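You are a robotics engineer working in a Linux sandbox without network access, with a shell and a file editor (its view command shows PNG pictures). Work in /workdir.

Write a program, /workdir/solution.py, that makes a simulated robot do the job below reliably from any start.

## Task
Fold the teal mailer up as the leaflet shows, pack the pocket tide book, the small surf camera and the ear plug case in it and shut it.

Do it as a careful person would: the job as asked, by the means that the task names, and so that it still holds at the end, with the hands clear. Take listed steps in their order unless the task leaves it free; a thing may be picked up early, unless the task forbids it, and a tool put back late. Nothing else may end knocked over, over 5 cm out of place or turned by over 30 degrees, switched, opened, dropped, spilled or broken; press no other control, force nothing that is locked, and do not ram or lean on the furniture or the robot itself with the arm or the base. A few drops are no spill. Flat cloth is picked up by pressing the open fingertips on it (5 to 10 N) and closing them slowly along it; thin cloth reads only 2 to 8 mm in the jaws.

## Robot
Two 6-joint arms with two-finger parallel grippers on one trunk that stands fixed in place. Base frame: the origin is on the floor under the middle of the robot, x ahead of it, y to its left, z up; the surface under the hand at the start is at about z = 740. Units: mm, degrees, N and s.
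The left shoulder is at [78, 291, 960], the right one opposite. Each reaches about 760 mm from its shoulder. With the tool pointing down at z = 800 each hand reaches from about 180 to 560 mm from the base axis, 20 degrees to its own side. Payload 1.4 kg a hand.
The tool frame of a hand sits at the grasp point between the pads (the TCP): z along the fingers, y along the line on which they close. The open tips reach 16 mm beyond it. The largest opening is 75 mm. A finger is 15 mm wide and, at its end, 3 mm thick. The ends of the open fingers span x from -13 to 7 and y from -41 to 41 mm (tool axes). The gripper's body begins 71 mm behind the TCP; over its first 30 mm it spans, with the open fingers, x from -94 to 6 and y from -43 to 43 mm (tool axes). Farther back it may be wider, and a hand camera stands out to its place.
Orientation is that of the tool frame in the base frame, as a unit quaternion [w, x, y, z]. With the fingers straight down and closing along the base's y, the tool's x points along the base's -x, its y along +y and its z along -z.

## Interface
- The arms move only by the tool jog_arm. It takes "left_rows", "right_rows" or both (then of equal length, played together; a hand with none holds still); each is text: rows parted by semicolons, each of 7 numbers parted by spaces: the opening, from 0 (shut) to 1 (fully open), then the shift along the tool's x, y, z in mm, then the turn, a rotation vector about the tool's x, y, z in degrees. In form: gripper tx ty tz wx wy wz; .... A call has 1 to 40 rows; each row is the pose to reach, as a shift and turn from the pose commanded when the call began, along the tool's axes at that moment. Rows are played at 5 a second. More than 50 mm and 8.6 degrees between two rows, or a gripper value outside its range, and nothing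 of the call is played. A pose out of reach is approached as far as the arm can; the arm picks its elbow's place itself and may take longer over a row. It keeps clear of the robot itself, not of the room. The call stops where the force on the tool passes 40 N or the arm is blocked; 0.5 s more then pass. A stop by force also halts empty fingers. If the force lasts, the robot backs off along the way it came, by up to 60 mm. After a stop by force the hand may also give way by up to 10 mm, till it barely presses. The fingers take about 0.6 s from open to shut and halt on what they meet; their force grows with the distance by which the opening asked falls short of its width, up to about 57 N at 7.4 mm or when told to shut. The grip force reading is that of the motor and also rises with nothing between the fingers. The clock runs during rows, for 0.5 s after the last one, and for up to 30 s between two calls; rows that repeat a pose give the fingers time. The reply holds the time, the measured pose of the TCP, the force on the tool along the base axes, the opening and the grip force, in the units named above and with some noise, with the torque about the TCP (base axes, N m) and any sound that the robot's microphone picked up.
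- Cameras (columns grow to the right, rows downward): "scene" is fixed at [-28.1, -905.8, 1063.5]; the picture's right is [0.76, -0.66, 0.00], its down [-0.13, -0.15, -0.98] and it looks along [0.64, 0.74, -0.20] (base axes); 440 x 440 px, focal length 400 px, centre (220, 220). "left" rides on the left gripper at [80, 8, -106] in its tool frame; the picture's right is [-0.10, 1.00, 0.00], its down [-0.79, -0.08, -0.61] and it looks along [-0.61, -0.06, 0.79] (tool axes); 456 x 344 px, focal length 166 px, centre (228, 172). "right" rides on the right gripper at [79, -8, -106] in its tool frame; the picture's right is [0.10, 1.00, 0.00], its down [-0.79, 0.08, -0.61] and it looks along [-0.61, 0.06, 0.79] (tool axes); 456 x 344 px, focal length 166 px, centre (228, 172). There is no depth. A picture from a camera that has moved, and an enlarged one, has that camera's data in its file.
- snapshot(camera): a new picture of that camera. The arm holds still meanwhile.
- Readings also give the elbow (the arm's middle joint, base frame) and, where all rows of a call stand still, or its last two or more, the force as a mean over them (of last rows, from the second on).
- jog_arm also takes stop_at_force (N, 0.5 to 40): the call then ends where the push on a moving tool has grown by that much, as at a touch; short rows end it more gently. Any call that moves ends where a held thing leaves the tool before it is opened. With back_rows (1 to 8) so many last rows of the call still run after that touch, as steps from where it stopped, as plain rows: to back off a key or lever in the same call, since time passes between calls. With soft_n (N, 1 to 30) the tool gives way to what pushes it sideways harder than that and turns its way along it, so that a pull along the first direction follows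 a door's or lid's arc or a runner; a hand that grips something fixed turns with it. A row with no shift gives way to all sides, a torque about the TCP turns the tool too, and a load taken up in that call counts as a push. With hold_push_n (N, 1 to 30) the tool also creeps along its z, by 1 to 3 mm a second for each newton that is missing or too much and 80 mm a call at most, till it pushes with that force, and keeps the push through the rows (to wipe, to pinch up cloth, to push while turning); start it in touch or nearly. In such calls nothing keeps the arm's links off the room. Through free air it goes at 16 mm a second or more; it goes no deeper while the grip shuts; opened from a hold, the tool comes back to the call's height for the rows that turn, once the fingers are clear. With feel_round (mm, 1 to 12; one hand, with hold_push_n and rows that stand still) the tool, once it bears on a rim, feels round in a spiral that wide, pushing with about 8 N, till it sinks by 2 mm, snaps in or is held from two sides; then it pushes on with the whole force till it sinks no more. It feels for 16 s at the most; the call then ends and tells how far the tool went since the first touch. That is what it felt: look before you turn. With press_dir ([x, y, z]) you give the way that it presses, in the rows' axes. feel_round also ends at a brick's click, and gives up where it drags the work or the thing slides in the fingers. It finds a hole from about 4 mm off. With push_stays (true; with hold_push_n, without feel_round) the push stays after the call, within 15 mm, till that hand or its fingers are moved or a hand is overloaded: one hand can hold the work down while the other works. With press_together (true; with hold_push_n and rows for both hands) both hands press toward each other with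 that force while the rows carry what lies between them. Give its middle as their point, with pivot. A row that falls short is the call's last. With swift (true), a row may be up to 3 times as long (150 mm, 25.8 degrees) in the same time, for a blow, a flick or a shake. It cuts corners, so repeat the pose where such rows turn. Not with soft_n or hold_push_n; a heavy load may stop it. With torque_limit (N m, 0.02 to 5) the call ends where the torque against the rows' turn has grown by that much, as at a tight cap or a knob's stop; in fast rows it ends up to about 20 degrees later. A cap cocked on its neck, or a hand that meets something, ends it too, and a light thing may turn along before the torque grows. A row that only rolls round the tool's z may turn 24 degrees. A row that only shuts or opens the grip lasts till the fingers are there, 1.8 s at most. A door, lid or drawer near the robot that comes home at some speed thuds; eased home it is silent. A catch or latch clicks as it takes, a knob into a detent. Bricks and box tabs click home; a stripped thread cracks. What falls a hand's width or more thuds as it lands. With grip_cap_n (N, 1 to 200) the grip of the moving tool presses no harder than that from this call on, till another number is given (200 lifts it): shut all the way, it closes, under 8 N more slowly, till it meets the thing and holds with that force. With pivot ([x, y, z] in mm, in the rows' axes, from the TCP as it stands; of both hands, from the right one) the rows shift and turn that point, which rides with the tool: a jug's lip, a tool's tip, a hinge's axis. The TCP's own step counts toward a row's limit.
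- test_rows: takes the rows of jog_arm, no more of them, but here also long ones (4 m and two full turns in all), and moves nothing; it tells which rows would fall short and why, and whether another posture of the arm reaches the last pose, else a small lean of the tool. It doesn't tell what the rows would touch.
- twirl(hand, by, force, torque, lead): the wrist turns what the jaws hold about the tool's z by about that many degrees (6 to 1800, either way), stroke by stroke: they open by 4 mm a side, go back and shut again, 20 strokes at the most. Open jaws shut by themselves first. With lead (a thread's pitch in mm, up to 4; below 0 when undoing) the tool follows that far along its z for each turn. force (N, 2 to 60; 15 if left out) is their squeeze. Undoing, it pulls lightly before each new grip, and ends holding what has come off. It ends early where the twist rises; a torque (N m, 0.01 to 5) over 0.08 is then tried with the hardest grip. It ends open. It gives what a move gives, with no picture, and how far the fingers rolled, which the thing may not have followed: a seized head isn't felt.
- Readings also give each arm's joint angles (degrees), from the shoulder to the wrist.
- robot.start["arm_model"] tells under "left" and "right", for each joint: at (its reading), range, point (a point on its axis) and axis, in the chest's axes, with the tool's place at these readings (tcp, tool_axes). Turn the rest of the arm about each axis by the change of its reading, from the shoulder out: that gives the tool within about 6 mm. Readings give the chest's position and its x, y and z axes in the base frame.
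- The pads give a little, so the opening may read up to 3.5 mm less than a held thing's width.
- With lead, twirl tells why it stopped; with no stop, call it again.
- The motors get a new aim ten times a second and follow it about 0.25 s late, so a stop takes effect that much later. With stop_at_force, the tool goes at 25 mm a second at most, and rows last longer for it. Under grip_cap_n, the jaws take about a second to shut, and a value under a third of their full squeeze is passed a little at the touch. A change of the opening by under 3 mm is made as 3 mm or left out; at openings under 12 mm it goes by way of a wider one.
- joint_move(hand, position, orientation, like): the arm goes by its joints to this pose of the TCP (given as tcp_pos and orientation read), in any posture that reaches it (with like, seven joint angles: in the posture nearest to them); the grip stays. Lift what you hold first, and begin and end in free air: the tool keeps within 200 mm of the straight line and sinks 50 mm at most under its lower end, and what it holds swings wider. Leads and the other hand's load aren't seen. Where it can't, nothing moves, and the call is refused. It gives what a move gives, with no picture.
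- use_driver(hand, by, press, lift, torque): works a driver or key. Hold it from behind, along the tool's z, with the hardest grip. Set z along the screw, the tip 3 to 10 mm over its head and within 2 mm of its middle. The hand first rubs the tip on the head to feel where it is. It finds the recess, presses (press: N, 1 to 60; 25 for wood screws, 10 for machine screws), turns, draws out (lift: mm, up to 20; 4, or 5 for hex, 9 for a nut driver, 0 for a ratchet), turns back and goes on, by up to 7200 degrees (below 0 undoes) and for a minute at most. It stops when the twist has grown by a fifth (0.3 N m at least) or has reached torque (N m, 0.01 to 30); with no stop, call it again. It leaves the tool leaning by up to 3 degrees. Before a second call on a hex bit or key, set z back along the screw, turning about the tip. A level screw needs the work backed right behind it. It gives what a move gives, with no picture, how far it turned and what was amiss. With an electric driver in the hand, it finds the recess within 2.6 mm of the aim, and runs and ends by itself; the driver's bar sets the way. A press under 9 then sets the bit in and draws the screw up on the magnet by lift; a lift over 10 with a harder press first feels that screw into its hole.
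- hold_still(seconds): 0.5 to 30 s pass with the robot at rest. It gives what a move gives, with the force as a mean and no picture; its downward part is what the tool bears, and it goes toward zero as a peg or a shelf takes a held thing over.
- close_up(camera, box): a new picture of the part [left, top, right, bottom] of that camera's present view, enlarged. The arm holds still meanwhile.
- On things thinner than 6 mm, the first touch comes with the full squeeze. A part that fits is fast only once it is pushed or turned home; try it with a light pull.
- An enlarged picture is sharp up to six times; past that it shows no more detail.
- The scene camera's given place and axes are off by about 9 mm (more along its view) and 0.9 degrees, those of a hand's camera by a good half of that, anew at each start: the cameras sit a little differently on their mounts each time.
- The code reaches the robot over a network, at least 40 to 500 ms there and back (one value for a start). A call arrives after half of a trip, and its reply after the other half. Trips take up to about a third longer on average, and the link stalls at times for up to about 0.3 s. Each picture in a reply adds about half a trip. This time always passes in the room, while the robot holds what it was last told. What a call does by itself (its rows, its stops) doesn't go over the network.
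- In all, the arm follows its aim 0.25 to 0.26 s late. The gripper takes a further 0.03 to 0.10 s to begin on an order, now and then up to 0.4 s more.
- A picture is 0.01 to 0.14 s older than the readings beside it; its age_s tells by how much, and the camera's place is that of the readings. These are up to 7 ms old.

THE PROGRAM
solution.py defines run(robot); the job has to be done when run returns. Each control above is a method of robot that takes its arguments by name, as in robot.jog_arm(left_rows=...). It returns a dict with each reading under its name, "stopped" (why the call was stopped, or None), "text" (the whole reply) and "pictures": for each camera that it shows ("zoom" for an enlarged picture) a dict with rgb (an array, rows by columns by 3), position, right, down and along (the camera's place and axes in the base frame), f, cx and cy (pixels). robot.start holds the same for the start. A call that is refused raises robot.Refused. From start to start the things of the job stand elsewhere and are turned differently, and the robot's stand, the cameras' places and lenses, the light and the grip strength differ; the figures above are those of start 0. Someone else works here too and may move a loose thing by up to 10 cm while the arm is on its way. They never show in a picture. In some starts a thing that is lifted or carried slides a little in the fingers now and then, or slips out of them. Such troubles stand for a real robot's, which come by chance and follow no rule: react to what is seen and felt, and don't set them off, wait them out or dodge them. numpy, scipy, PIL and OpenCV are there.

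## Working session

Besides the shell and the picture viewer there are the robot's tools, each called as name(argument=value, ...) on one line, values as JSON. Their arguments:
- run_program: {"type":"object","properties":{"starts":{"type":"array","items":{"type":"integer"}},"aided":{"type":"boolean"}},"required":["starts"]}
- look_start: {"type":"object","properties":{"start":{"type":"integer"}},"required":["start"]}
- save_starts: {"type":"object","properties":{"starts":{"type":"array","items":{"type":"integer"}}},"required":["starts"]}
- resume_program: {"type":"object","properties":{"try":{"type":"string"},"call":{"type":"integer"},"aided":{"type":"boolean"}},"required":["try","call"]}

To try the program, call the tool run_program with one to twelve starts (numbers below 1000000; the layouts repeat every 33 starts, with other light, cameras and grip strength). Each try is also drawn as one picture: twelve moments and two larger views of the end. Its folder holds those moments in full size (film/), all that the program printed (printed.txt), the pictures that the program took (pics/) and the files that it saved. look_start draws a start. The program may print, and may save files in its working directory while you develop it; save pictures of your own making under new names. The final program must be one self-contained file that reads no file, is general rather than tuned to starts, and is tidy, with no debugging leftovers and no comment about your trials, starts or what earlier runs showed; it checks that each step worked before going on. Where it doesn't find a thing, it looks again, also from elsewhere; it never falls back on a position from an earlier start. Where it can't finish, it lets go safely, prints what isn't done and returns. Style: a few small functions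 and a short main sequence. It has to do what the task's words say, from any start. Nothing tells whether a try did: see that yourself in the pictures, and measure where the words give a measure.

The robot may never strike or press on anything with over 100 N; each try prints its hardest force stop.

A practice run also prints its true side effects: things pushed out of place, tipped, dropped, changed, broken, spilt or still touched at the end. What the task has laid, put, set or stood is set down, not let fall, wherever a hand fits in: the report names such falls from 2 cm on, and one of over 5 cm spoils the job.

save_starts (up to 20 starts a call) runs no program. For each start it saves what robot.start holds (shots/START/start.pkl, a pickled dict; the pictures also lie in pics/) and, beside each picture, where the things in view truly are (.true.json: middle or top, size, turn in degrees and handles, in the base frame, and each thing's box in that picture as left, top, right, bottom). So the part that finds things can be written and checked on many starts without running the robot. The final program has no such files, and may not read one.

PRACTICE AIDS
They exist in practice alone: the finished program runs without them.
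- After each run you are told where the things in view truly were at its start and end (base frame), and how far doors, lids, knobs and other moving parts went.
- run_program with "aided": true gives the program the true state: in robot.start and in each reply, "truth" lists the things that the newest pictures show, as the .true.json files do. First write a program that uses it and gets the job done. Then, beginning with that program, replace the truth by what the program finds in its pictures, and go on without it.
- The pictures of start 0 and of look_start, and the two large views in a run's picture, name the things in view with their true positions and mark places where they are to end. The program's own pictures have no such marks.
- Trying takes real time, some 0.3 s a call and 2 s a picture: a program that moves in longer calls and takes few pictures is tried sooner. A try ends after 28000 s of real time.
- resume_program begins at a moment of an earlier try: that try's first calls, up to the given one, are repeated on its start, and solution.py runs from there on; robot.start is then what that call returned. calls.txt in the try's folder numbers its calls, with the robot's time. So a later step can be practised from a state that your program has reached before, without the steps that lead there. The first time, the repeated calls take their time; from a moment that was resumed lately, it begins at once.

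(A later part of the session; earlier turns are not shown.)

run_program(starts=[76,44,45,47,48,82,50,51], aided=true)

```text
start 76: the program ran to its end; ended at 1419 s after 861 calls; force stops 1, the hardest at 40 N; side effects: none; picture: runs/120_start76/film.png
truly, at the start (base frame, mm): teal mailer middle [455.0, 133.0, 741.0], turned -82.0 degrees; pocket tide book middle [445.0, 435.0, 748.0], turned 107.0 degrees; teal mailer inside top [459.0, 133.0, 743.0], turned -82.0 degrees; small surf camera middle [388.0, -269.0, 752.0], turned -25.0 degrees; ear plug case middle [537.0, 351.0, 749.0], turned -85.0 degrees; teal mailer right front ear middle [387.0, 11.0, 741.0], turned to -0.0 degrees (shut 90.0, open 0.0); teal mailer left front ear middle [356.0, 231.0, 741.0], turned to -0.0 degrees (shut 90.0, open 0.0); teal mailer front wall middle [370.0, 121.0, 741.0], turned to 0.0 degrees (shut 90.0, open 0.0); teal mailer left inner wall middle [428.0, 322.0, 741.0], turned to 0.0 degrees (shut 90.0, open 0.0); teal mailer left wall top middle [433.0, 288.0, 741.0], turned to 0.0 degrees (shut 90.0, open 0.0); teal mailer left outer wall middle [438.0, 254.0, 741.0], turned to -0.0 degrees (shut 90.0, open 0.0); teal mailer right outer wall middle [472.0, 11.0, 741.0], turned to -0.0 degrees (shut 90.0, open 0.0); teal mailer right wall top middle [476.0, -23.0, 741.0], turned to 0.0 degrees (shut 90.0, open 0.0); teal mailer right inner wall middle [481.0, -57.0, 741.0], turned to 0.0 degrees (shut 90.0, open 0.0); teal mailer left back ear middle [523.0, 254.0, 741.0], turned to 0.0 degrees (shut 90.0, open 0.0); teal mailer right back ear middle [553.0, 34.0, 741.0], turned to 0.0 degrees (shut 90.0, open 0.0)
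truly, at the end (base frame, mm): teal mailer middle [450.0, 115.0, 741.0], turned -90.0 degrees; teal mailer inside top [454.0, 115.0, 743.0], turned -90.0 degrees; small surf camera middle [429.0, 136.0, 755.0], turned 91.0 degrees; teal mailer left wall top middle [450.0, 202.0, 805.0], turned to 89.7 degrees (shut 90.0, open 0.0); teal mailer left front ear middle [419.0, 202.0, 772.0], turned to 89.5 degrees (shut 90.0, open 0.0); teal mailer left outer wall middle [450.0, 206.0, 773.0], turned to 89.6 degrees (shut 90.0, open 0.0); teal mailer left inner wall middle [450.0, 199.0, 774.0], turned to 89.7 degrees (shut 90.0, open 0.0); teal mailer left back ear middle [479.0, 202.0, 771.0], turned to 89.5 degrees (shut 90.0, open 0.0); teal mailer front wall middle [395.0, 115.0, 773.0], turned to 89.2 degrees (shut 90.0, open 0.0); teal mailer tuck flap middle [398.0, 115.0, 772.0], turned to 88.3 degrees (shut 90.0, open 0.0); teal mailer lid middle [450.0, 115.0, 802.0], turned to 91.3 degrees (shut 90.0, open 0.0); teal mailer back wall middle [503.0, 115.0, 773.0], turned to 91.2 degrees (shut 90.0, open 0.0); teal mailer right wall top middle [450.0, 27.0, 805.0], turned to 87.3 degrees (shut 90.0, open 0.0); teal mailer right front ear middle [419.0, 27.0, 772.0], turned to 89.5 degrees (shut 90.0, open 0.0); teal mailer right lid wing middle [451.0, 35.0, 779.0], turned to 89.1 degrees (shut 90.0, open 0.0)
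truly, parts that move: teal mailer right front ear turns from 90 (shut) to 0 (open) degrees: -0 at the start, -8.7 to 152.3 on the way, 89.5 at the end; teal mailer left front ear turns from 90 (shut) to 0 (open) degrees: -0 at the start, -8.7 to 155.4 on the way, 89.5 at the end; teal mailer front wall turns from 90 (shut) to 0 (open) degrees: 0 at the start, 0 to 140.7 on the way, 89.2 at the end; teal mailer left inner wall turns from 90 (shut) to 0 (open) degrees: 0 at the start, 0 to 108.1 on the way, 89.7 at the end; teal mailer left wall top turns from 90 (shut) to 0 (open) degrees: 0 at the start, -0.1 to 98.6 on the way, 89.7 at the end; teal mailer left outer wall turns from 90 (shut) to 0 (open) degrees: -0 at the start, -0 to 90.4 on the way, 89.6 at the end; teal mailer right outer wall turns from 90 (shut) to 0 (open) degrees: -0 at the start, -0 to 90.4 on the way, 89.6 at the end; teal mailer right wall top turns from 90 (shut) to 0 (open) degrees: 0 at the start, 0 to 98.5 on the way, 87.3 at the end

start 44: the program ran to its end; ended at 1625 s after 870 calls; force stops 0; side effects: none; picture: runs/120_start44/film.png
truly, at the start (base frame, mm): teal mailer middle [401.0, 217.0, 741.0], turned -132.0 degrees; pocket tide book middle [459.0, 499.0, 748.0], turned 111.0 degrees; teal mailer inside top [404.0, 215.0, 743.0], turned -132.0 degrees; small surf camera middle [271.0, -278.0, 752.0], turned -51.0 degrees; ear plug case middle [246.0, 299.0, 749.0], turned 113.0 degrees; teal mailer right inner wall middle [273.0, 74.0, 741.0], turned to 0.0 degrees (shut 90.0, open 0.0); teal mailer right wall top middle [296.0, 100.0, 741.0], turned to 0.0 degrees (shut 90.0, open 0.0); teal mailer right outer wall middle [319.0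, 126.0, 741.0], turned to -0.0 degrees (shut 90.0, open 0.0); teal mailer left front ear middle [412.0, 356.0, 741.0], turned to -0.0 degrees (shut 90.0, open 0.0); teal mailer right back ear middle [389.0, 78.0, 741.0], turned to 0.0 degrees (shut 90.0, open 0.0); teal mailer front wall middle [337.0, 274.0, 741.0], turned to 0.0 degrees (shut 90.0, open 0.0); teal mailer right front ear middle [264.0, 190.0, 741.0], turned to -0.0 degrees (shut 90.0, open 0.0); teal mailer right lid wing middle [459.0, 28.0, 741.0], turned to 0.0 degrees (shut 90.0, open 0.0); teal mailer left outer wall middle [482.0, 309.0, 741.0], turned to -0.0 degrees (shut 90.0, open 0.0); teal mailer left wall top middle [505.0, 335.0, 741.0], turned to 0.0 degrees (shut 90.0, open 0.0); teal mailer left inner wall middle [528.0, 360.0, 741.0], turned to 0.0 degrees (shut 90.0, open 0.0)
truly, at the end (base frame, mm): teal mailer middle [448.0, 119.0, 741.0], turned -91.0 degrees; teal mailer inside top [452.0, 119.0, 743.0], turned -91.0 degrees; small surf camera middle [426.0, 145.0, 755.0], turned -91.0 degrees; teal mailer left wall top middle [449.0, 207.0, 805.0], turned to 90.3 degrees (shut 90.0, open 0.0); teal mailer left front ear middle [419.0, 207.0, 772.0], turned to 89.5 degrees (shut 90.0, open 0.0); teal mailer left outer wall middle [449.0, 210.0, 773.0], turned to 89.6 degrees (shut 90.0, open 0.0); teal mailer left inner wall middle [449.0, 203.0, 774.0], turned to 89.0 degrees (shut 90.0, open 0.0); teal mailer left back ear middle [479.0, 206.0, 771.0], turned to 89.5 degrees (shut 90.0, open 0.0); teal mailer front wall middle [393.0, 120.0, 773.0], turned to 89.2 degrees (shut 90.0, open 0.0); teal mailer tuck flap middle [396.0, 120.0, 772.0], turned to 88.4 degrees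 (shut 90.0, open 0.0); teal mailer lid middle [448.0, 119.0, 802.0], turned to 91.2 degrees (shut 90.0, open 0.0); teal mailer back wall middle [501.0, 118.0, 773.0], turned to 91.1 degrees (shut 90.0, open 0.0); teal mailer right wall top middle [446.0, 31.0, 805.0], turned to 89.9 degrees (shut 90.0, open 0.0); teal mailer right lid wing middle [447.0, 43.0, 779.0], turned to 97.9 degrees (shut 90.0, open 0.0); teal mailer right front ear middle [415.0, 32.0, 772.0], turned to 89.5 degrees (shut 90.0, open 0.0); teal mailer right inner wall middle [446.0, 35.0, 774.0], turned to 89.5 degrees (shut 90.0, open 0.0)
truly, parts that move: teal mailer right inner wall turns from 90 (shut) to 0 (open) degrees: 0 at the start, 0 to 112.1 on the way, 89.5 at the end; teal mailer right wall top turns from 90 (shut) to 0 (open) degrees: 0 at the start, 0 to 98.7 on the way, 89.9 at the end; teal mailer right outer wall turns from 90 (shut) to 0 (open) degrees: -0 at the start, -0 to 90.4 on the way, 89.6 at the end; teal mailer left front ear turns from 90 (shut) to 0 (open) degrees: -0 at the start, -12.1 to 153.7 on the way, 89.5 at the end; teal mailer right back ear turns from 90 (shut) to 0 (open) degrees: 0 at the start, -46.5 to 155.2 on the way, 89.5 at the end; teal mailer front wall turns from 90 (shut) to 0 (open) degrees: 0 at the start, 0 to 142.3 on the way, 89.2 at the end; teal mailer right front ear turns from 90 (shut) to 0 (open) degrees: -0 at the start, -12.1 to 152.9 on the way, 89.5 at the end; teal mailer right lid wing turns from 90 (shut) to 0 (open) degrees: 0 at the start, -0.9 to 164.6 on the way, 97.9 at the end

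start 45: the program ran to its end; ended at 1528 s after 848 calls; force stops 0; side effects: none; picture: runs/120_start45/film.png
truly, at the start (base frame, mm): teal mailer middle [288.0, -13.0, 741.0], turned -73.0 degrees; pocket tide book middle [371.0, 309.0, 748.0], turned 151.0 degrees; teal mailer inside top [291.0, -11.0, 743.0], turned -73.0 degrees; small surf camera middle [360.0, -267.0, 752.0], turned 152.0 degrees; ear plug case middle [289.0, 400.0, 749.0], turned 84.0 degrees; teal mailer right outer wall middle [324.0, -130.0, 741.0], turned to -0.0 degrees (shut 90.0, open 0.0); teal mailer right wall top middle [334.0, -163.0, 741.0], turned to 0.0 degrees (shut 90.0, open 0.0); teal mailer right back ear middle [401.0, -94.0, 741.0], turned to 0.0 degrees (shut 90.0, open 0.0); teal mailer right front ear middle [240.0, -144.0, 741.0], turned to -0.0 degrees (shut 90.0, open 0.0); teal mailer right inner wall middle [344.0, -196.0, 741.0], turned to 0.0 degrees (shut 90.0, open 0.0); teal mailer left inner wall middle [231.0, 171.0, 741.0], turned to 0.0 degrees (shut 90.0, open 0.0); teal mailer back wall middle [369.0, 13.0, 741.0], turned to -0.0 degrees (shut 90.0, open 0.0); teal mailer front wall middle [206.0, -38.0, 741.0], turned to 0.0 degrees (shut 90.0, open 0.0); teal mailer left wall top middle [241.0, 138.0, 741.0], turned to 0.0 degrees (shut 90.0, open 0.0); teal mailer left back ear middle [335.0, 119.0, 741.0], turned to 0.0 degrees (shut 90.0, open 0.0); teal mailer left outer wall middle [251.0, 104.0, 741.0], turned to -0.0 degrees (shut 90.0, open 0.0)
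truly, at the end (base frame, mm): teal mailer middle [454.0, 102.0, 741.0], turned -93.0 degrees; teal mailer inside top [458.0, 101.0, 743.0], turned -93.0 degrees; small surf camera middle [434.0, 127.0, 755.0], turned -91.0 degrees; teal mailer left wall top middle [458.0, 189.0, 805.0], turned to 87.5 degrees (shut 90.0, open 0.0); teal mailer left front ear middle [428.0, 191.0, 772.0], turned to 89.5 degrees (shut 90.0, open 0.0); teal mailer left outer wall middle [458.0, 193.0, 773.0], turned to 89.6 degrees (shut 90.0, open 0.0); teal mailer left inner wall middle [458.0, 185.0, 774.0], turned to 91.8 degrees (shut 90.0, open 0.0); teal mailer left back ear middle [488.0, 188.0, 771.0], turned to 89.5 degrees (shut 90.0, open 0.0); teal mailer front wall middle [400.0, 104.0, 773.0], turned to 89.3 degrees (shut 90.0, open 0.0); teal mailer tuck flap middle [403.0, 104.0, 772.0], turned to 88.3 degrees (shut 90.0, open 0.0); teal mailer lid middle [454.0, 102.0, 802.0], turned to 91.3 degrees (shut 90.0, open 0.0); leaflet middle [619.0, -407.0, 873.0], turned -91.0 degrees; teal mailer back wall middle [507.0, 99.0, 773.0], turned to 91.1 degrees (shut 90.0, open 0.0); teal mailer right wall top middle [449.0, 14.0, 805.0], turned to 89.0 degrees (shut 90.0, open 0.0); teal mailer right front ear middle [419.0, 16.0, 772.0], turned to 89.5 degrees (shut 90.0, open 0.0); teal mailer right lid wing middle [451.0, 22.0, 779.0], turned to 89.0 degrees (shut 90.0, open 0.0)
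truly, parts that move: teal mailer right outer wall turns from 90 (shut) to 0 (open) degrees: -0 at the start, -0 to 90.5 on the way, 89.6 at the end; teal mailer right wall top turns from 90 (shut) to 0 (open) degrees: 0 at the start, 0 to 98.4 on the way, 89 at the end; teal mailer right back ear turns from 90 (shut) to 0 (open) degrees: 0 at the start, -55.6 to 157.7 on the way, 89.5 at the end; teal mailer right front ear turns from 90 (shut) to 0 (open) degrees: -0 at the start, -9.1 to 152.6 on the way, 89.5 at the end; teal mailer right inner wall turns from 90 (shut) to 0 (open) degrees: 0 at the start, -0.1 to 110 on the way, 90.3 at the end; teal mailer left inner wall turns from 90 (shut) to 0 (open) degrees: 0 at the start, -0.2 to 109.8 on the way, 91.8 at the end; teal mailer back wall turns from 90 (shut) to 0 (open) degrees: -0 at the start, -0.1 to 154.1 on the way, 91.1 at the end; teal mailer front wall turns from 90 (shut) to 0 (open) degrees: 0 at the start, 0 to 140.5 on the way, 89.3 at the end

start 47: the program ran to its end; ended at 1586 s after 819 calls; force stops 0; side effects: none; picture: runs/120_start47/film.png
truly, at the start (base frame, mm): teal mailer middle [392.0, 20.0, 741.0], turned -118.0 degrees; pocket tide book middle [580.0, 266.0, 748.0], turned -95.0 degrees; teal mailer inside top [395.0, 19.0, 743.0], turned -118.0 degrees; small surf camera middle [382.0, -237.0, 752.0], turned 124.0 degrees; ear plug case middle [463.0, 360.0, 749.0], turned -7.0 degrees; teal mailer right front ear middle [266.0, -39.0, 741.0], turned to -0.0 degrees (shut 90.0, open 0.0); teal mailer left front ear middle [369.0, 158.0, 741.0], turned to -0.0 degrees (shut 90.0, open 0.0); teal mailer right outer wall middle [335.0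, -88.0, 741.0], turned to -0.0 degrees (shut 90.0, open 0.0); teal mailer right wall top middle [319.0, -119.0, 741.0], turned to 0.0 degrees (shut 90.0, open 0.0); teal mailer right inner wall middle [303.0, -149.0, 741.0], turned to 0.0 degrees (shut 90.0, open 0.0); teal mailer left outer wall middle [449.0, 129.0, 741.0], turned to -0.0 degrees (shut 90.0, open 0.0); teal mailer front wall middle [316.0, 60.0, 741.0], turned to 0.0 degrees (shut 90.0, open 0.0); teal mailer left wall top middle [465.0, 160.0, 741.0], turned to 0.0 degrees (shut 90.0, open 0.0); teal mailer left inner wall middle [481.0, 190.0, 741.0], turned to 0.0 degrees (shut 90.0, open 0.0); teal mailer right back ear middle [415.0, -117.0, 741.0], turned to 0.0 degrees (shut 90.0, open 0.0); teal mailer back wall middle [468.0, -20.0, 741.0], turned to -0.0 degrees (shut 90.0, open 0.0)
truly, at the end (base frame, mm): teal mailer middle [444.0, 110.0, 741.0], turned -90.0 degrees; teal mailer inside top [448.0, 110.0, 743.0], turned -90.0 degrees; small surf camera middle [422.0, 133.0, 755.0], turned 90.0 degrees; teal mailer left wall top middle [444.0, 198.0, 805.0], turned to 89.6 degrees (shut 90.0, open 0.0); teal mailer left front ear middle [413.0, 198.0, 772.0], turned to 89.5 degrees (shut 90.0, open 0.0); teal mailer left outer wall middle [444.0, 201.0, 773.0], turned to 89.6 degrees (shut 90.0, open 0.0); teal mailer left inner wall middle [444.0, 194.0, 774.0], turned to 89.8 degrees (shut 90.0, open 0.0); teal mailer left back ear middle [473.0, 198.0, 771.0], turned to 89.5 degrees (shut 90.0, open 0.0); teal mailer front wall middle [389.0, 110.0, 773.0], turned to 89.3 degrees (shut 90.0, open 0.0); teal mailer tuck flap middle [392.0, 110.0, 772.0], turned to 88.2 degrees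 (shut 90.0, open 0.0); teal mailer lid middle [444.0, 110.0, 802.0], turned to 91.4 degrees (shut 90.0, open 0.0); teal mailer back wall middle [497.0, 110.0, 773.0], turned to 91.1 degrees (shut 90.0, open 0.0); teal mailer right wall top middle [444.0, 22.0, 805.0], turned to 88.0 degrees (shut 90.0, open 0.0)
truly, parts that move: teal mailer right front ear turns from 90 (shut) to 0 (open) degrees: -0 at the start, -11.1 to 152.5 on the way, 89.5 at the end; teal mailer left front ear turns from 90 (shut) to 0 (open) degrees: -0 at the start, -11.1 to 153 on the way, 89.5 at the end; teal mailer right outer wall turns from 90 (shut) to 0 (open) degrees: -0 at the start, -0 to 90.4 on the way, 89.6 at the end; teal mailer right wall top turns from 90 (shut) to 0 (open) degrees: 0 at the start, 0 to 98.7 on the way, 88 at the end; teal mailer right inner wall turns from 90 (shut) to 0 (open) degrees: 0 at the start, 0 to 107.7 on the way, 91.4 at the end; teal mailer left outer wall turns from 90 (shut) to 0 (open) degrees: -0 at the start, -0 to 90.3 on the way, 89.6 at the end; teal mailer front wall turns from 90 (shut) to 0 (open) degrees: 0 at the start, 0 to 141.3 on the way, 89.3 at the end; teal mailer left wall top turns from 90 (shut) to 0 (open) degrees: 0 at the start, 0 to 98.3 on the way, 89.6 at the end

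start 48: the program ran to its end; ended at 1766 s after 869 calls; force stops 0; side effects: none; picture: runs/120_start48/film.png
truly, at the start (base frame, mm): teal mailer middle [397.0, -41.0, 741.0], turned -68.0 degrees; pocket tide book middle [405.0, 311.0, 748.0], turned -29.0 degrees; teal mailer inside top [400.0, -39.0, 743.0], turned -68.0 degrees; small surf camera middle [312.0, -288.0, 752.0], turned -96.0 degrees; ear plug case middle [463.0, 197.0, 749.0], turned 22.0 degrees; teal mailer left inner wall middle [326.0, 137.0, 741.0], turned to 0.0 degrees (shut 90.0, open 0.0); teal mailer left wall top middle [338.0, 106.0, 741.0], turned to 0.0 degrees (shut 90.0, open 0.0); teal mailer left outer wall middle [351.0, 73.0, 741.0], turned to -0.0 degrees (shut 90.0, open 0.0); teal mailer left front ear middle [277.0, 32.0, 741.0], turned to -0.0 degrees (shut 90.0, open 0.0); teal mailer left back ear middle [434.0, 94.0, 741.0], turned to 0.0 degrees (shut 90.0, open 0.0); teal mailer front wall middle [317.0, -72.0, 741.0], turned to 0.0 degrees (shut 90.0, open 0.0); teal mailer left lid wing middle [516.0, 117.0, 741.0], turned to 0.0 degrees (shut 90.0, open 0.0); teal mailer back wall middle [476.0, -9.0, 741.0], turned to -0.0 degrees (shut 90.0, open 0.0); teal mailer right front ear middle [360.0, -175.0, 741.0], turned to -0.0 degrees (shut 90.0, open 0.0); teal mailer lid middle [554.0, 22.0, 741.0], turned to -0.0 degrees (shut 90.0, open 0.0); teal mailer right outer wall middle [442.0, -154.0, 741.0], turned to -0.0 degrees (shut 90.0, open 0.0)
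truly, at the end (base frame, mm): teal mailer middle [463.0, 108.0, 741.0], turned -93.0 degrees; teal mailer inside top [467.0, 107.0, 743.0], turned -93.0 degrees; small surf camera middle [444.0, 132.0, 755.0], turned -92.0 degrees; teal mailer left wall top middle [468.0, 195.0, 805.0], turned to 89.2 degrees (shut 90.0, open 0.0); teal mailer left front ear middle [437.0, 197.0, 772.0], turned to 89.5 degrees (shut 90.0, open 0.0); teal mailer left outer wall middle [468.0, 199.0, 773.0], turned to 89.6 degrees (shut 90.0, open 0.0); teal mailer left inner wall middle [468.0, 191.0, 774.0], turned to 90.1 degrees (shut 90.0, open 0.0); teal mailer left lid wing middle [468.0, 184.0, 779.0], turned to 98.2 degrees (shut 90.0, open 0.0); teal mailer left back ear middle [497.0, 194.0, 771.0], turned to 89.5 degrees (shut 90.0, open 0.0); teal mailer front wall middle [409.0, 110.0, 773.0], turned to 89.2 degrees (shut 90.0, open 0.0); teal mailer tuck flap middle [412.0, 110.0, 772.0], turned to 88.3 degrees (shut 90.0, open 0.0); teal mailer lid middle [464.0, 108.0, 802.0], turned to 91.3 degrees (shut 90.0, open 0.0); teal mailer back wall middle [517.0, 105.0, 773.0], turned to 91.2 degrees (shut 90.0, open 0.0); teal mailer right wall top middle [459.0, 20.0, 805.0], turned to 83.3 degrees (shut 90.0, open 0.0); teal mailer right front ear middle [428.0, 22.0, 772.0], turned to 89.5 degrees (shut 90.0, open 0.0); teal mailer right lid wing middle [460.0, 30.0, 779.0], turned to 93.7 degrees (shut 90.0, open 0.0)
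truly, parts that move: teal mailer left inner wall turns from 90 (shut) to 0 (open) degrees: 0 at the start, -0.1 to 110 on the way, 90.1 at the end; teal mailer left wall top turns from 90 (shut) to 0 (open) degrees: 0 at the start, -0.2 to 98.7 on the way, 89.2 at the end; teal mailer left outer wall turns from 90 (shut) to 0 (open) degrees: -0 at the start, -0 to 90.4 on the way, 89.6 at the end; teal mailer left front ear turns from 90 (shut) to 0 (open) degrees: -0 at the start, -9.1 to 154.6 on the way, 89.5 at the end; teal mailer left back ear turns from 90 (shut) to 0 (open) degrees: 0 at the start, -36.4 to 162.6 on the way, 89.5 at the end; teal mailer front wall turns from 90 (shut) to 0 (open) degrees: 0 at the start, 0 to 140.9 on the way, 89.2 at the end; teal mailer left lid wing turns from 90 (shut) to 0 (open) degrees: 0 at the start, 0 to 166.1 on the way, 98.2 at the end; teal mailer back wall turns from 90 (shut) to 0 (open) degrees: -0 at the start, -0.1 to 149 on the way, 91.2 at the end

start 82: the program ran to its end; ended at 2224 s after 1087 calls; force stops 1, the hardest at 40 N; side effects: none; picture: runs/120_start82/film.png
truly, at the start (base frame, mm): teal mailer middle [479.0, 114.0, 741.0], turned -151.0 degrees; pocket tide book middle [622.0, 322.0, 748.0], turned 131.0 degrees; teal mailer inside top [481.0, 111.0, 743.0], turned -151.0 degrees; small surf camera middle [451.0, -395.0, 752.0], turned -149.0 degrees; ear plug case middle [510.0, 353.0, 749.0], turned -17.0 degrees; teal mailer right inner wall middle [311.0, 22.0, 741.0], turned to -0.0 degrees (shut 90.0, open 0.0); teal mailer right wall top middle [341.0, 39.0, 741.0], turned to -0.0 degrees (shut 90.0, open 0.0); teal mailer right back ear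 middle [422.0, -13.0, 741.0], turned to 0.0 degrees (shut 90.0, open 0.0); teal mailer right outer wall middle [372.0, 56.0, 741.0], turned to -0.0 degrees (shut 90.0, open 0.0); teal mailer right lid wing middle [470.0, -84.0, 741.0], turned to 0.0 degrees (shut 90.0, open 0.0); teal mailer right front ear middle [341.0, 135.0, 741.0], turned to -0.0 degrees (shut 90.0, open 0.0); teal mailer back wall middle [520.0, 39.0, 741.0], turned to -0.0 degrees (shut 90.0, open 0.0); teal mailer lid middle [560.0, -35.0, 741.0], turned to -0.0 degrees (shut 90.0, open 0.0); teal mailer tuck flap middle [599.0, -105.0, 741.0], turned to -0.0 degrees (shut 90.0, open 0.0); teal mailer front wall middle [438.0, 189.0, 741.0], turned to 0.0 degrees (shut 90.0, open 0.0); teal mailer left back ear middle [617.0, 94.0, 741.0], turned to 0.0 degrees (shut 90.0, open 0.0)
truly, at the end (base frame, mm): teal mailer middle [450.0, 86.0, 741.0], turned -93.0 degrees; pocket tide book middle [453.0, 45.0, 751.0], turned 178.0 degrees; teal mailer inside top [454.0, 86.0, 743.0], turned -93.0 degrees; ear plug case middle [477.0, 117.0, 752.0], turned -63.0 degrees; teal mailer left wall top middle [455.0, 174.0, 804.0], turned to 90.8 degrees (shut 90.0, open 0.0); teal mailer left outer wall middle [455.0, 177.0, 773.0], turned to 89.6 degrees (shut 90.0, open 0.0); teal mailer left inner wall middle [455.0, 170.0, 773.0], turned to 88.6 degrees (shut 90.0, open 0.0); teal mailer left lid wing middle [456.0, 165.0, 779.0], turned to 92.3 degrees (shut 90.0, open 0.0); teal mailer front wall middle [396.0, 89.0, 773.0], turned to 89.3 degrees (shut 90.0, open 0.0); teal mailer tuck flap middle [399.0, 89.0, 772.0], turned to 88.2 degrees (shut 90.0, open 0.0); teal mailer lid middle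 [451.0, 86.0, 802.0], turned to 91.4 degrees (shut 90.0, open 0.0); teal mailer back wall middle [503.0, 83.0, 773.0], turned to 91.1 degrees (shut 90.0, open 0.0); teal mailer right wall top middle [445.0, -1.0, 805.0], turned to 86.3 degrees (shut 90.0, open 0.0); teal mailer right lid wing middle [447.0, 6.0, 779.0], turned to 89.1 degrees (shut 90.0, open 0.0)
truly, parts that move: teal mailer right inner wall turns from 90 (shut) to 0 (open) degrees: -0 at the start, -0 to 110.7 on the way, 93 at the end; teal mailer right wall top turns from 90 (shut) to 0 (open) degrees: -0 at the start, -0 to 98.7 on the way, 86.3 at the end; teal mailer right back ear turns from 90 (shut) to 0 (open) degrees: 0 at the start, -32 to 152.7 on the way, 89.5 at the end; teal mailer right outer wall turns from 90 (shut) to 0 (open) degrees: -0 at the start, -0.1 to 90.5 on the way, 89.6 at the end; teal mailer right lid wing turns from 90 (shut) to 0 (open) degrees: 0 at the start, 0 to 147.6 on the way, 89.1 at the end; teal mailer right front ear turns from 90 (shut) to 0 (open) degrees: -0 at the start, -11 to 155.2 on the way, 89.5 at the end; teal mailer back wall turns from 90 (shut) to 0 (open) degrees: -0 at the start, -0.1 to 148 on the way, 91.1 at the end; teal mailer lid turns from 90 (shut) to 0 (open) degrees: -0 at the start, -5.7 to 91.4 on the way, 91.4 at the end

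start 50: the program ran to its end; ended at 1352 s after 795 calls; force stops 0; side effects: none; picture: runs/120_start50/film.png
truly, at the start (base frame, mm): teal mailer middle [481.0, 127.0, 741.0], turned 56.0 degrees; pocket tide book middle [412.0, 414.0, 748.0], turned 90.0 degrees; teal mailer inside top [477.0, 130.0, 743.0], turned 56.0 degrees; small surf camera middle [314.0, -170.0, 752.0], turned -21.0 degrees; ear plug case middle [472.0, 564.0, 749.0], turned 165.0 degrees; teal mailer left back ear middle [349.0, 82.0, 741.0], turned to 0.0 degrees (shut 90.0, open 0.0); teal mailer left inner wall middle [374.0, -32.0, 741.0], turned to 0.0 degrees (shut 90.0, open 0.0); teal mailer left wall top middle [393.0, -3.0, 741.0], turned to 0.0 degrees (shut 90.0, open 0.0); teal mailer left lid wing middle [282.0, 136.0, 741.0], turned to 0.0 degrees (shut 90.0, open 0.0); teal mailer left outer wall middle [413.0, 26.0, 741.0], turned to -0.0 degrees (shut 90.0, open 0.0); teal mailer back wall middle [409.0, 175.0, 741.0], turned to -0.0 degrees (shut 90.0, open 0.0); teal mailer left front ear middle [489.0, -12.0, 741.0], turned to -0.0 degrees (shut 90.0, open 0.0); teal mailer lid middle [340.0, 222.0, 741.0], turned to -0.0 degrees (shut 90.0, open 0.0); teal mailer tuck flap middle [273.0, 266.0, 741.0], turned to -0.0 degrees (shut 90.0, open 0.0); teal mailer front wall middle [551.0, 80.0, 741.0], turned to 0.0 degrees (shut 90.0, open 0.0); teal mailer right lid wing middle [396.0, 307.0, 741.0], turned to 0.0 degrees (shut 90.0, open 0.0)
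truly, at the end (base frame, mm): teal mailer middle [450.0, 115.0, 741.0], turned -93.0 degrees; teal mailer inside top [454.0, 115.0, 743.0], turned -93.0 degrees; small surf camera middle [432.0, 140.0, 755.0], turned -92.0 degrees; teal mailer left wall top middle [455.0, 203.0, 805.0], turned to 88.7 degrees (shut 90.0, open 0.0); teal mailer left front ear middle [424.0, 204.0, 772.0], turned to 89.5 degrees (shut 90.0, open 0.0); teal mailer left outer wall middle [455.0, 206.0, 773.0], turned to 89.6 degrees (shut 90.0, open 0.0); teal mailer left inner wall middle [455.0, 199.0, 774.0], turned to 90.7 degrees (shut 90.0, open 0.0); teal mailer left back ear middle [484.0, 201.0, 771.0], turned to 89.5 degrees (shut 90.0, open 0.0); teal mailer front wall middle [396.0, 118.0, 773.0], turned to 89.2 degrees (shut 90.0, open 0.0); teal mailer tuck flap middle [399.0, 118.0, 772.0], turned to 88.2 degrees (shut 90.0, open 0.0); teal mailer lid middle [451.0, 115.0, 802.0], turned to 91.4 degrees (shut 90.0, open 0.0); teal mailer back wall middle [504.0, 113.0, 773.0], turned to 91.2 degrees (shut 90.0, open 0.0); leaflet middle [697.0, -345.0, 873.0], turned -87.0 degrees; teal mailer right wall top middle [446.0, 28.0, 805.0], turned to 86.7 degrees (shut 90.0, open 0.0); teal mailer right front ear middle [415.0, 29.0, 772.0], turned to 89.5 degrees (shut 90.0, open 0.0); teal mailer right lid wing middle [448.0, 37.0, 779.0], turned to 92.7 degrees (shut 90.0, open 0.0)
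truly, parts that move: teal mailer left back ear turns from 90 (shut) to 0 (open) degrees: 0 at the start, -35.3 to 149.5 on the way, 89.5 at the end; teal mailer left inner wall turns from 90 (shut) to 0 (open) degrees: 0 at the start, -0.1 to 109.1 on the way, 90.7 at the end; teal mailer left wall top turns from 90 (shut) to 0 (open) degrees: 0 at the start, -0.1 to 98.6 on the way, 88.7 at the end; teal mailer left lid wing turns from 90 (shut) to 0 (open) degrees: 0 at the start, 0 to 156.3 on the way, 91.2 at the end; teal mailer left outer wall turns from 90 (shut) to 0 (open) degrees: -0 at the start, -0 to 90.4 on the way, 89.6 at the end; teal mailer back wall turns from 90 (shut) to 0 (open) degrees: -0 at the start, -0 to 148.8 on the way, 91.2 at the end; teal mailer left front ear turns from 90 (shut) to 0 (open) degrees: -0 at the start, -10 to 161.6 on the way, 89.5 at the end; teal mailer lid turns from 90 (shut) to 0 (open) degrees: -0 at the start, -5.9 to 91.4 on the way, 91.4 at the end

start 51: the program ran to its end; ended at 1481 s after 862 calls; force stops 0; side effects: none; picture: runs/120_start51/film.png
truly, at the start (base frame, mm): teal mailer middle [433.0, 79.0, 741.0], turned 175.0 degrees; pocket tide book middle [632.0, 312.0, 748.0], turned 135.0 degrees; teal mailer inside top [432.0, 75.0, 743.0], turned 175.0 degrees; small surf camera middle [420.0, -291.0, 752.0], turned 172.0 degrees; ear plug case middle [297.0, 305.0, 749.0], turned -176.0 degrees; teal mailer right lid wing middle [316.0, -82.0, 741.0], turned to 0.0 degrees (shut 90.0, open 0.0); teal mailer right front ear middle [329.0, 172.0, 741.0], turned to -0.0 degrees (shut 90.0, open 0.0); teal mailer right back ear middle [315.0, 4.0, 741.0],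 turned to 0.0 degrees (shut 90.0, open 0.0); teal mailer lid middle [419.0, -90.0, 741.0], turned to -0.0 degrees (shut 90.0, open 0.0); teal mailer tuck flap middle [412.0, -170.0, 741.0], turned to -0.0 degrees (shut 90.0, open 0.0); teal mailer back wall middle [426.0, -7.0, 741.0], turned to -0.0 degrees (shut 90.0, open 0.0); teal mailer front wall middle [440.0, 164.0, 741.0], turned to 0.0 degrees (shut 90.0, open 0.0); teal mailer right wall top middle [276.0, 92.0, 741.0], turned to -0.0 degrees (shut 90.0, open 0.0); teal mailer right outer wall middle [311.0, 89.0, 741.0], turned to -0.0 degrees (shut 90.0, open 0.0); teal mailer right inner wall middle [242.0, 95.0, 741.0], turned to -0.0 degrees (shut 90.0, open 0.0); teal mailer left lid wing middle [521.0, -99.0, 741.0], turned to 0.0 degrees (shut 90.0, open 0.0)
truly, at the end (base frame, mm): teal mailer middle [438.0, 97.0, 741.0], turned -95.0 degrees; teal mailer inside top [442.0, 96.0, 743.0], turned -95.0 degrees; small surf camera middle [422.0, 123.0, 755.0], turned -94.0 degrees; teal mailer left wall top middle [446.0, 184.0, 805.0], turned to 88.5 degrees (shut 90.0, open 0.0); teal mailer left front ear middle [415.0, 187.0, 772.0], turned to 89.5 degrees (shut 90.0, open 0.0); teal mailer left outer wall middle [446.0, 188.0, 773.0], turned to 89.6 degrees (shut 90.0, open 0.0); teal mailer left inner wall middle [446.0, 180.0, 774.0], turned to 90.9 degrees (shut 90.0, open 0.0); teal mailer left back ear middle [475.0, 182.0, 771.0], turned to 89.5 degrees (shut 90.0, open 0.0); teal mailer front wall middle [384.0, 102.0, 773.0], turned to 89.3 degrees (shut 90.0, open 0.0); teal mailer tuck flap middle [387.0, 101.0, 772.0], turned to 88.3 degrees (shut 90.0, open 0.0); teal mailer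 lid middle [439.0, 97.0, 802.0], turned to 91.3 degrees (shut 90.0, open 0.0); teal mailer back wall middle [491.0, 92.0, 773.0], turned to 91.1 degrees (shut 90.0, open 0.0); teal mailer right wall top middle [431.0, 9.0, 805.0], turned to 89.3 degrees (shut 90.0, open 0.0); teal mailer right front ear middle [400.0, 12.0, 772.0], turned to 89.5 degrees (shut 90.0, open 0.0); teal mailer right lid wing middle [433.0, 20.0, 779.0], turned to 95.1 degrees (shut 90.0, open 0.0)
truly, parts that move: teal mailer right lid wing turns from 90 (shut) to 0 (open) degrees: 0 at the start, -0.4 to 160.3 on the way, 95.1 at the end; teal mailer right front ear turns from 90 (shut) to 0 (open) degrees: -0 at the start, -12.7 to 155.6 on the way, 89.5 at the end; teal mailer right back ear turns from 90 (shut) to 0 (open) degrees: 0 at the start, -44.4 to 152.1 on the way, 89.5 at the end; teal mailer lid turns from 90 (shut) to 0 (open) degrees: -0 at the start, -8.5 to 91.4 on the way, 91.3 at the end; teal mailer tuck flap turns from 90 (shut) to 0 (open) degrees: -0 at the start, -0.9 to 132.9 on the way, 88.3 at the end; teal mailer back wall turns from 90 (shut) to 0 (open) degrees: -0 at the start, -0.1 to 151 on the way, 91.1 at the end; teal mailer front wall turns from 90 (shut) to 0 (open) degrees: 0 at the start, 0 to 141.3 on the way, 89.3 at the end; teal mailer right wall top turns from 90 (shut) to 0 (open) degrees: -0 at the start, -0 to 98.5 on the way, 89.3 at the end
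```

```bash
cd /workdir/dev; python3 sm.py 120 | cut -c1-200
```

```text
120_start44 -> shutting the lid t1625 | l6..7 r3..6 | [7 -41 11] 0 0 ; [22 27 12] -10 0 ; [-21 23 15] -92 0
  AGAIN folding the lid's right wing | see (448 107 -92) err(-0 -1 -0) li-1/-1 tu79/78 Rw87/86
120_start45 -> shutting the lid t1528 | l6..9 r6..7 | [2 -41 11] 177 0 ; [20 27 12] -34 0 ; [-23 23 15] -94 0
  ?item err [10 0] -1 after folding the left inner wa
  ?item err [11 0] -14 after packing the book t1075
  AGAIN folding the lid's right wing | see (448 107 -92) err(1 -5 -1) li-1/-1 tu83/82 Rw87/85
120_start47 -> shutting the lid t1586 | l4..5 r4..7 | [5 -41 11] -179 0 ; [24 25 12] -58 0 ; [-20 24 15] 88 0
120_start48 -> shutting the lid t1766 | l6..8 r2..5 | [5 -43 11] 0 0 ; [28 34 12] 1 0 ; [-21 21 15] -92 0
  TROUBLE set_aside the case was not between the jaws
120_start50 -> shutting the lid t1352 | l3..7 r4..5 | [5 -41 11] 2 0 ; [23 29 12] 129 0 ; [-20 24 15] -92 0
  ?see (428 102 -89) err(2 2 -0) Lfe96/114 Lbe89/89 fr84/83 ba88/88 after turning the mailer t462
120_start51 -> shutting the lid t1480 | l2..4 r3..5 | [5 -42 11] 178 0 ; [24 28 12] 135 0 ; [-19 23 15] -94 0
120_start76 -> shutting the lid t1419 | l3..6 r2..4 | [5 -42 11] 3 0 ; [23 28 12] -81 0 ; [-20 22 15] 90 0
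  TROUBLE bring_blank stopped in row 37 (right hand):  40 N (the readings are from after the stop); the commanded pose is now the measure
120_start82 -> shutting the lid t2223 | l3..7 r3..7 | [5 -40 11] 179 0 ; [26 29 12] -64 0 ; [-25 22 15] -93 0
  TROUBLE bring_blank stopped in row 7 (right hand):  40 N (the readings are from after the stop); the commanded pose is now the measured
  AGAIN placing the blank | see (477 37 -9) err(2 -3 0)
  TROUBLE facing the camera was not between the jaws
```

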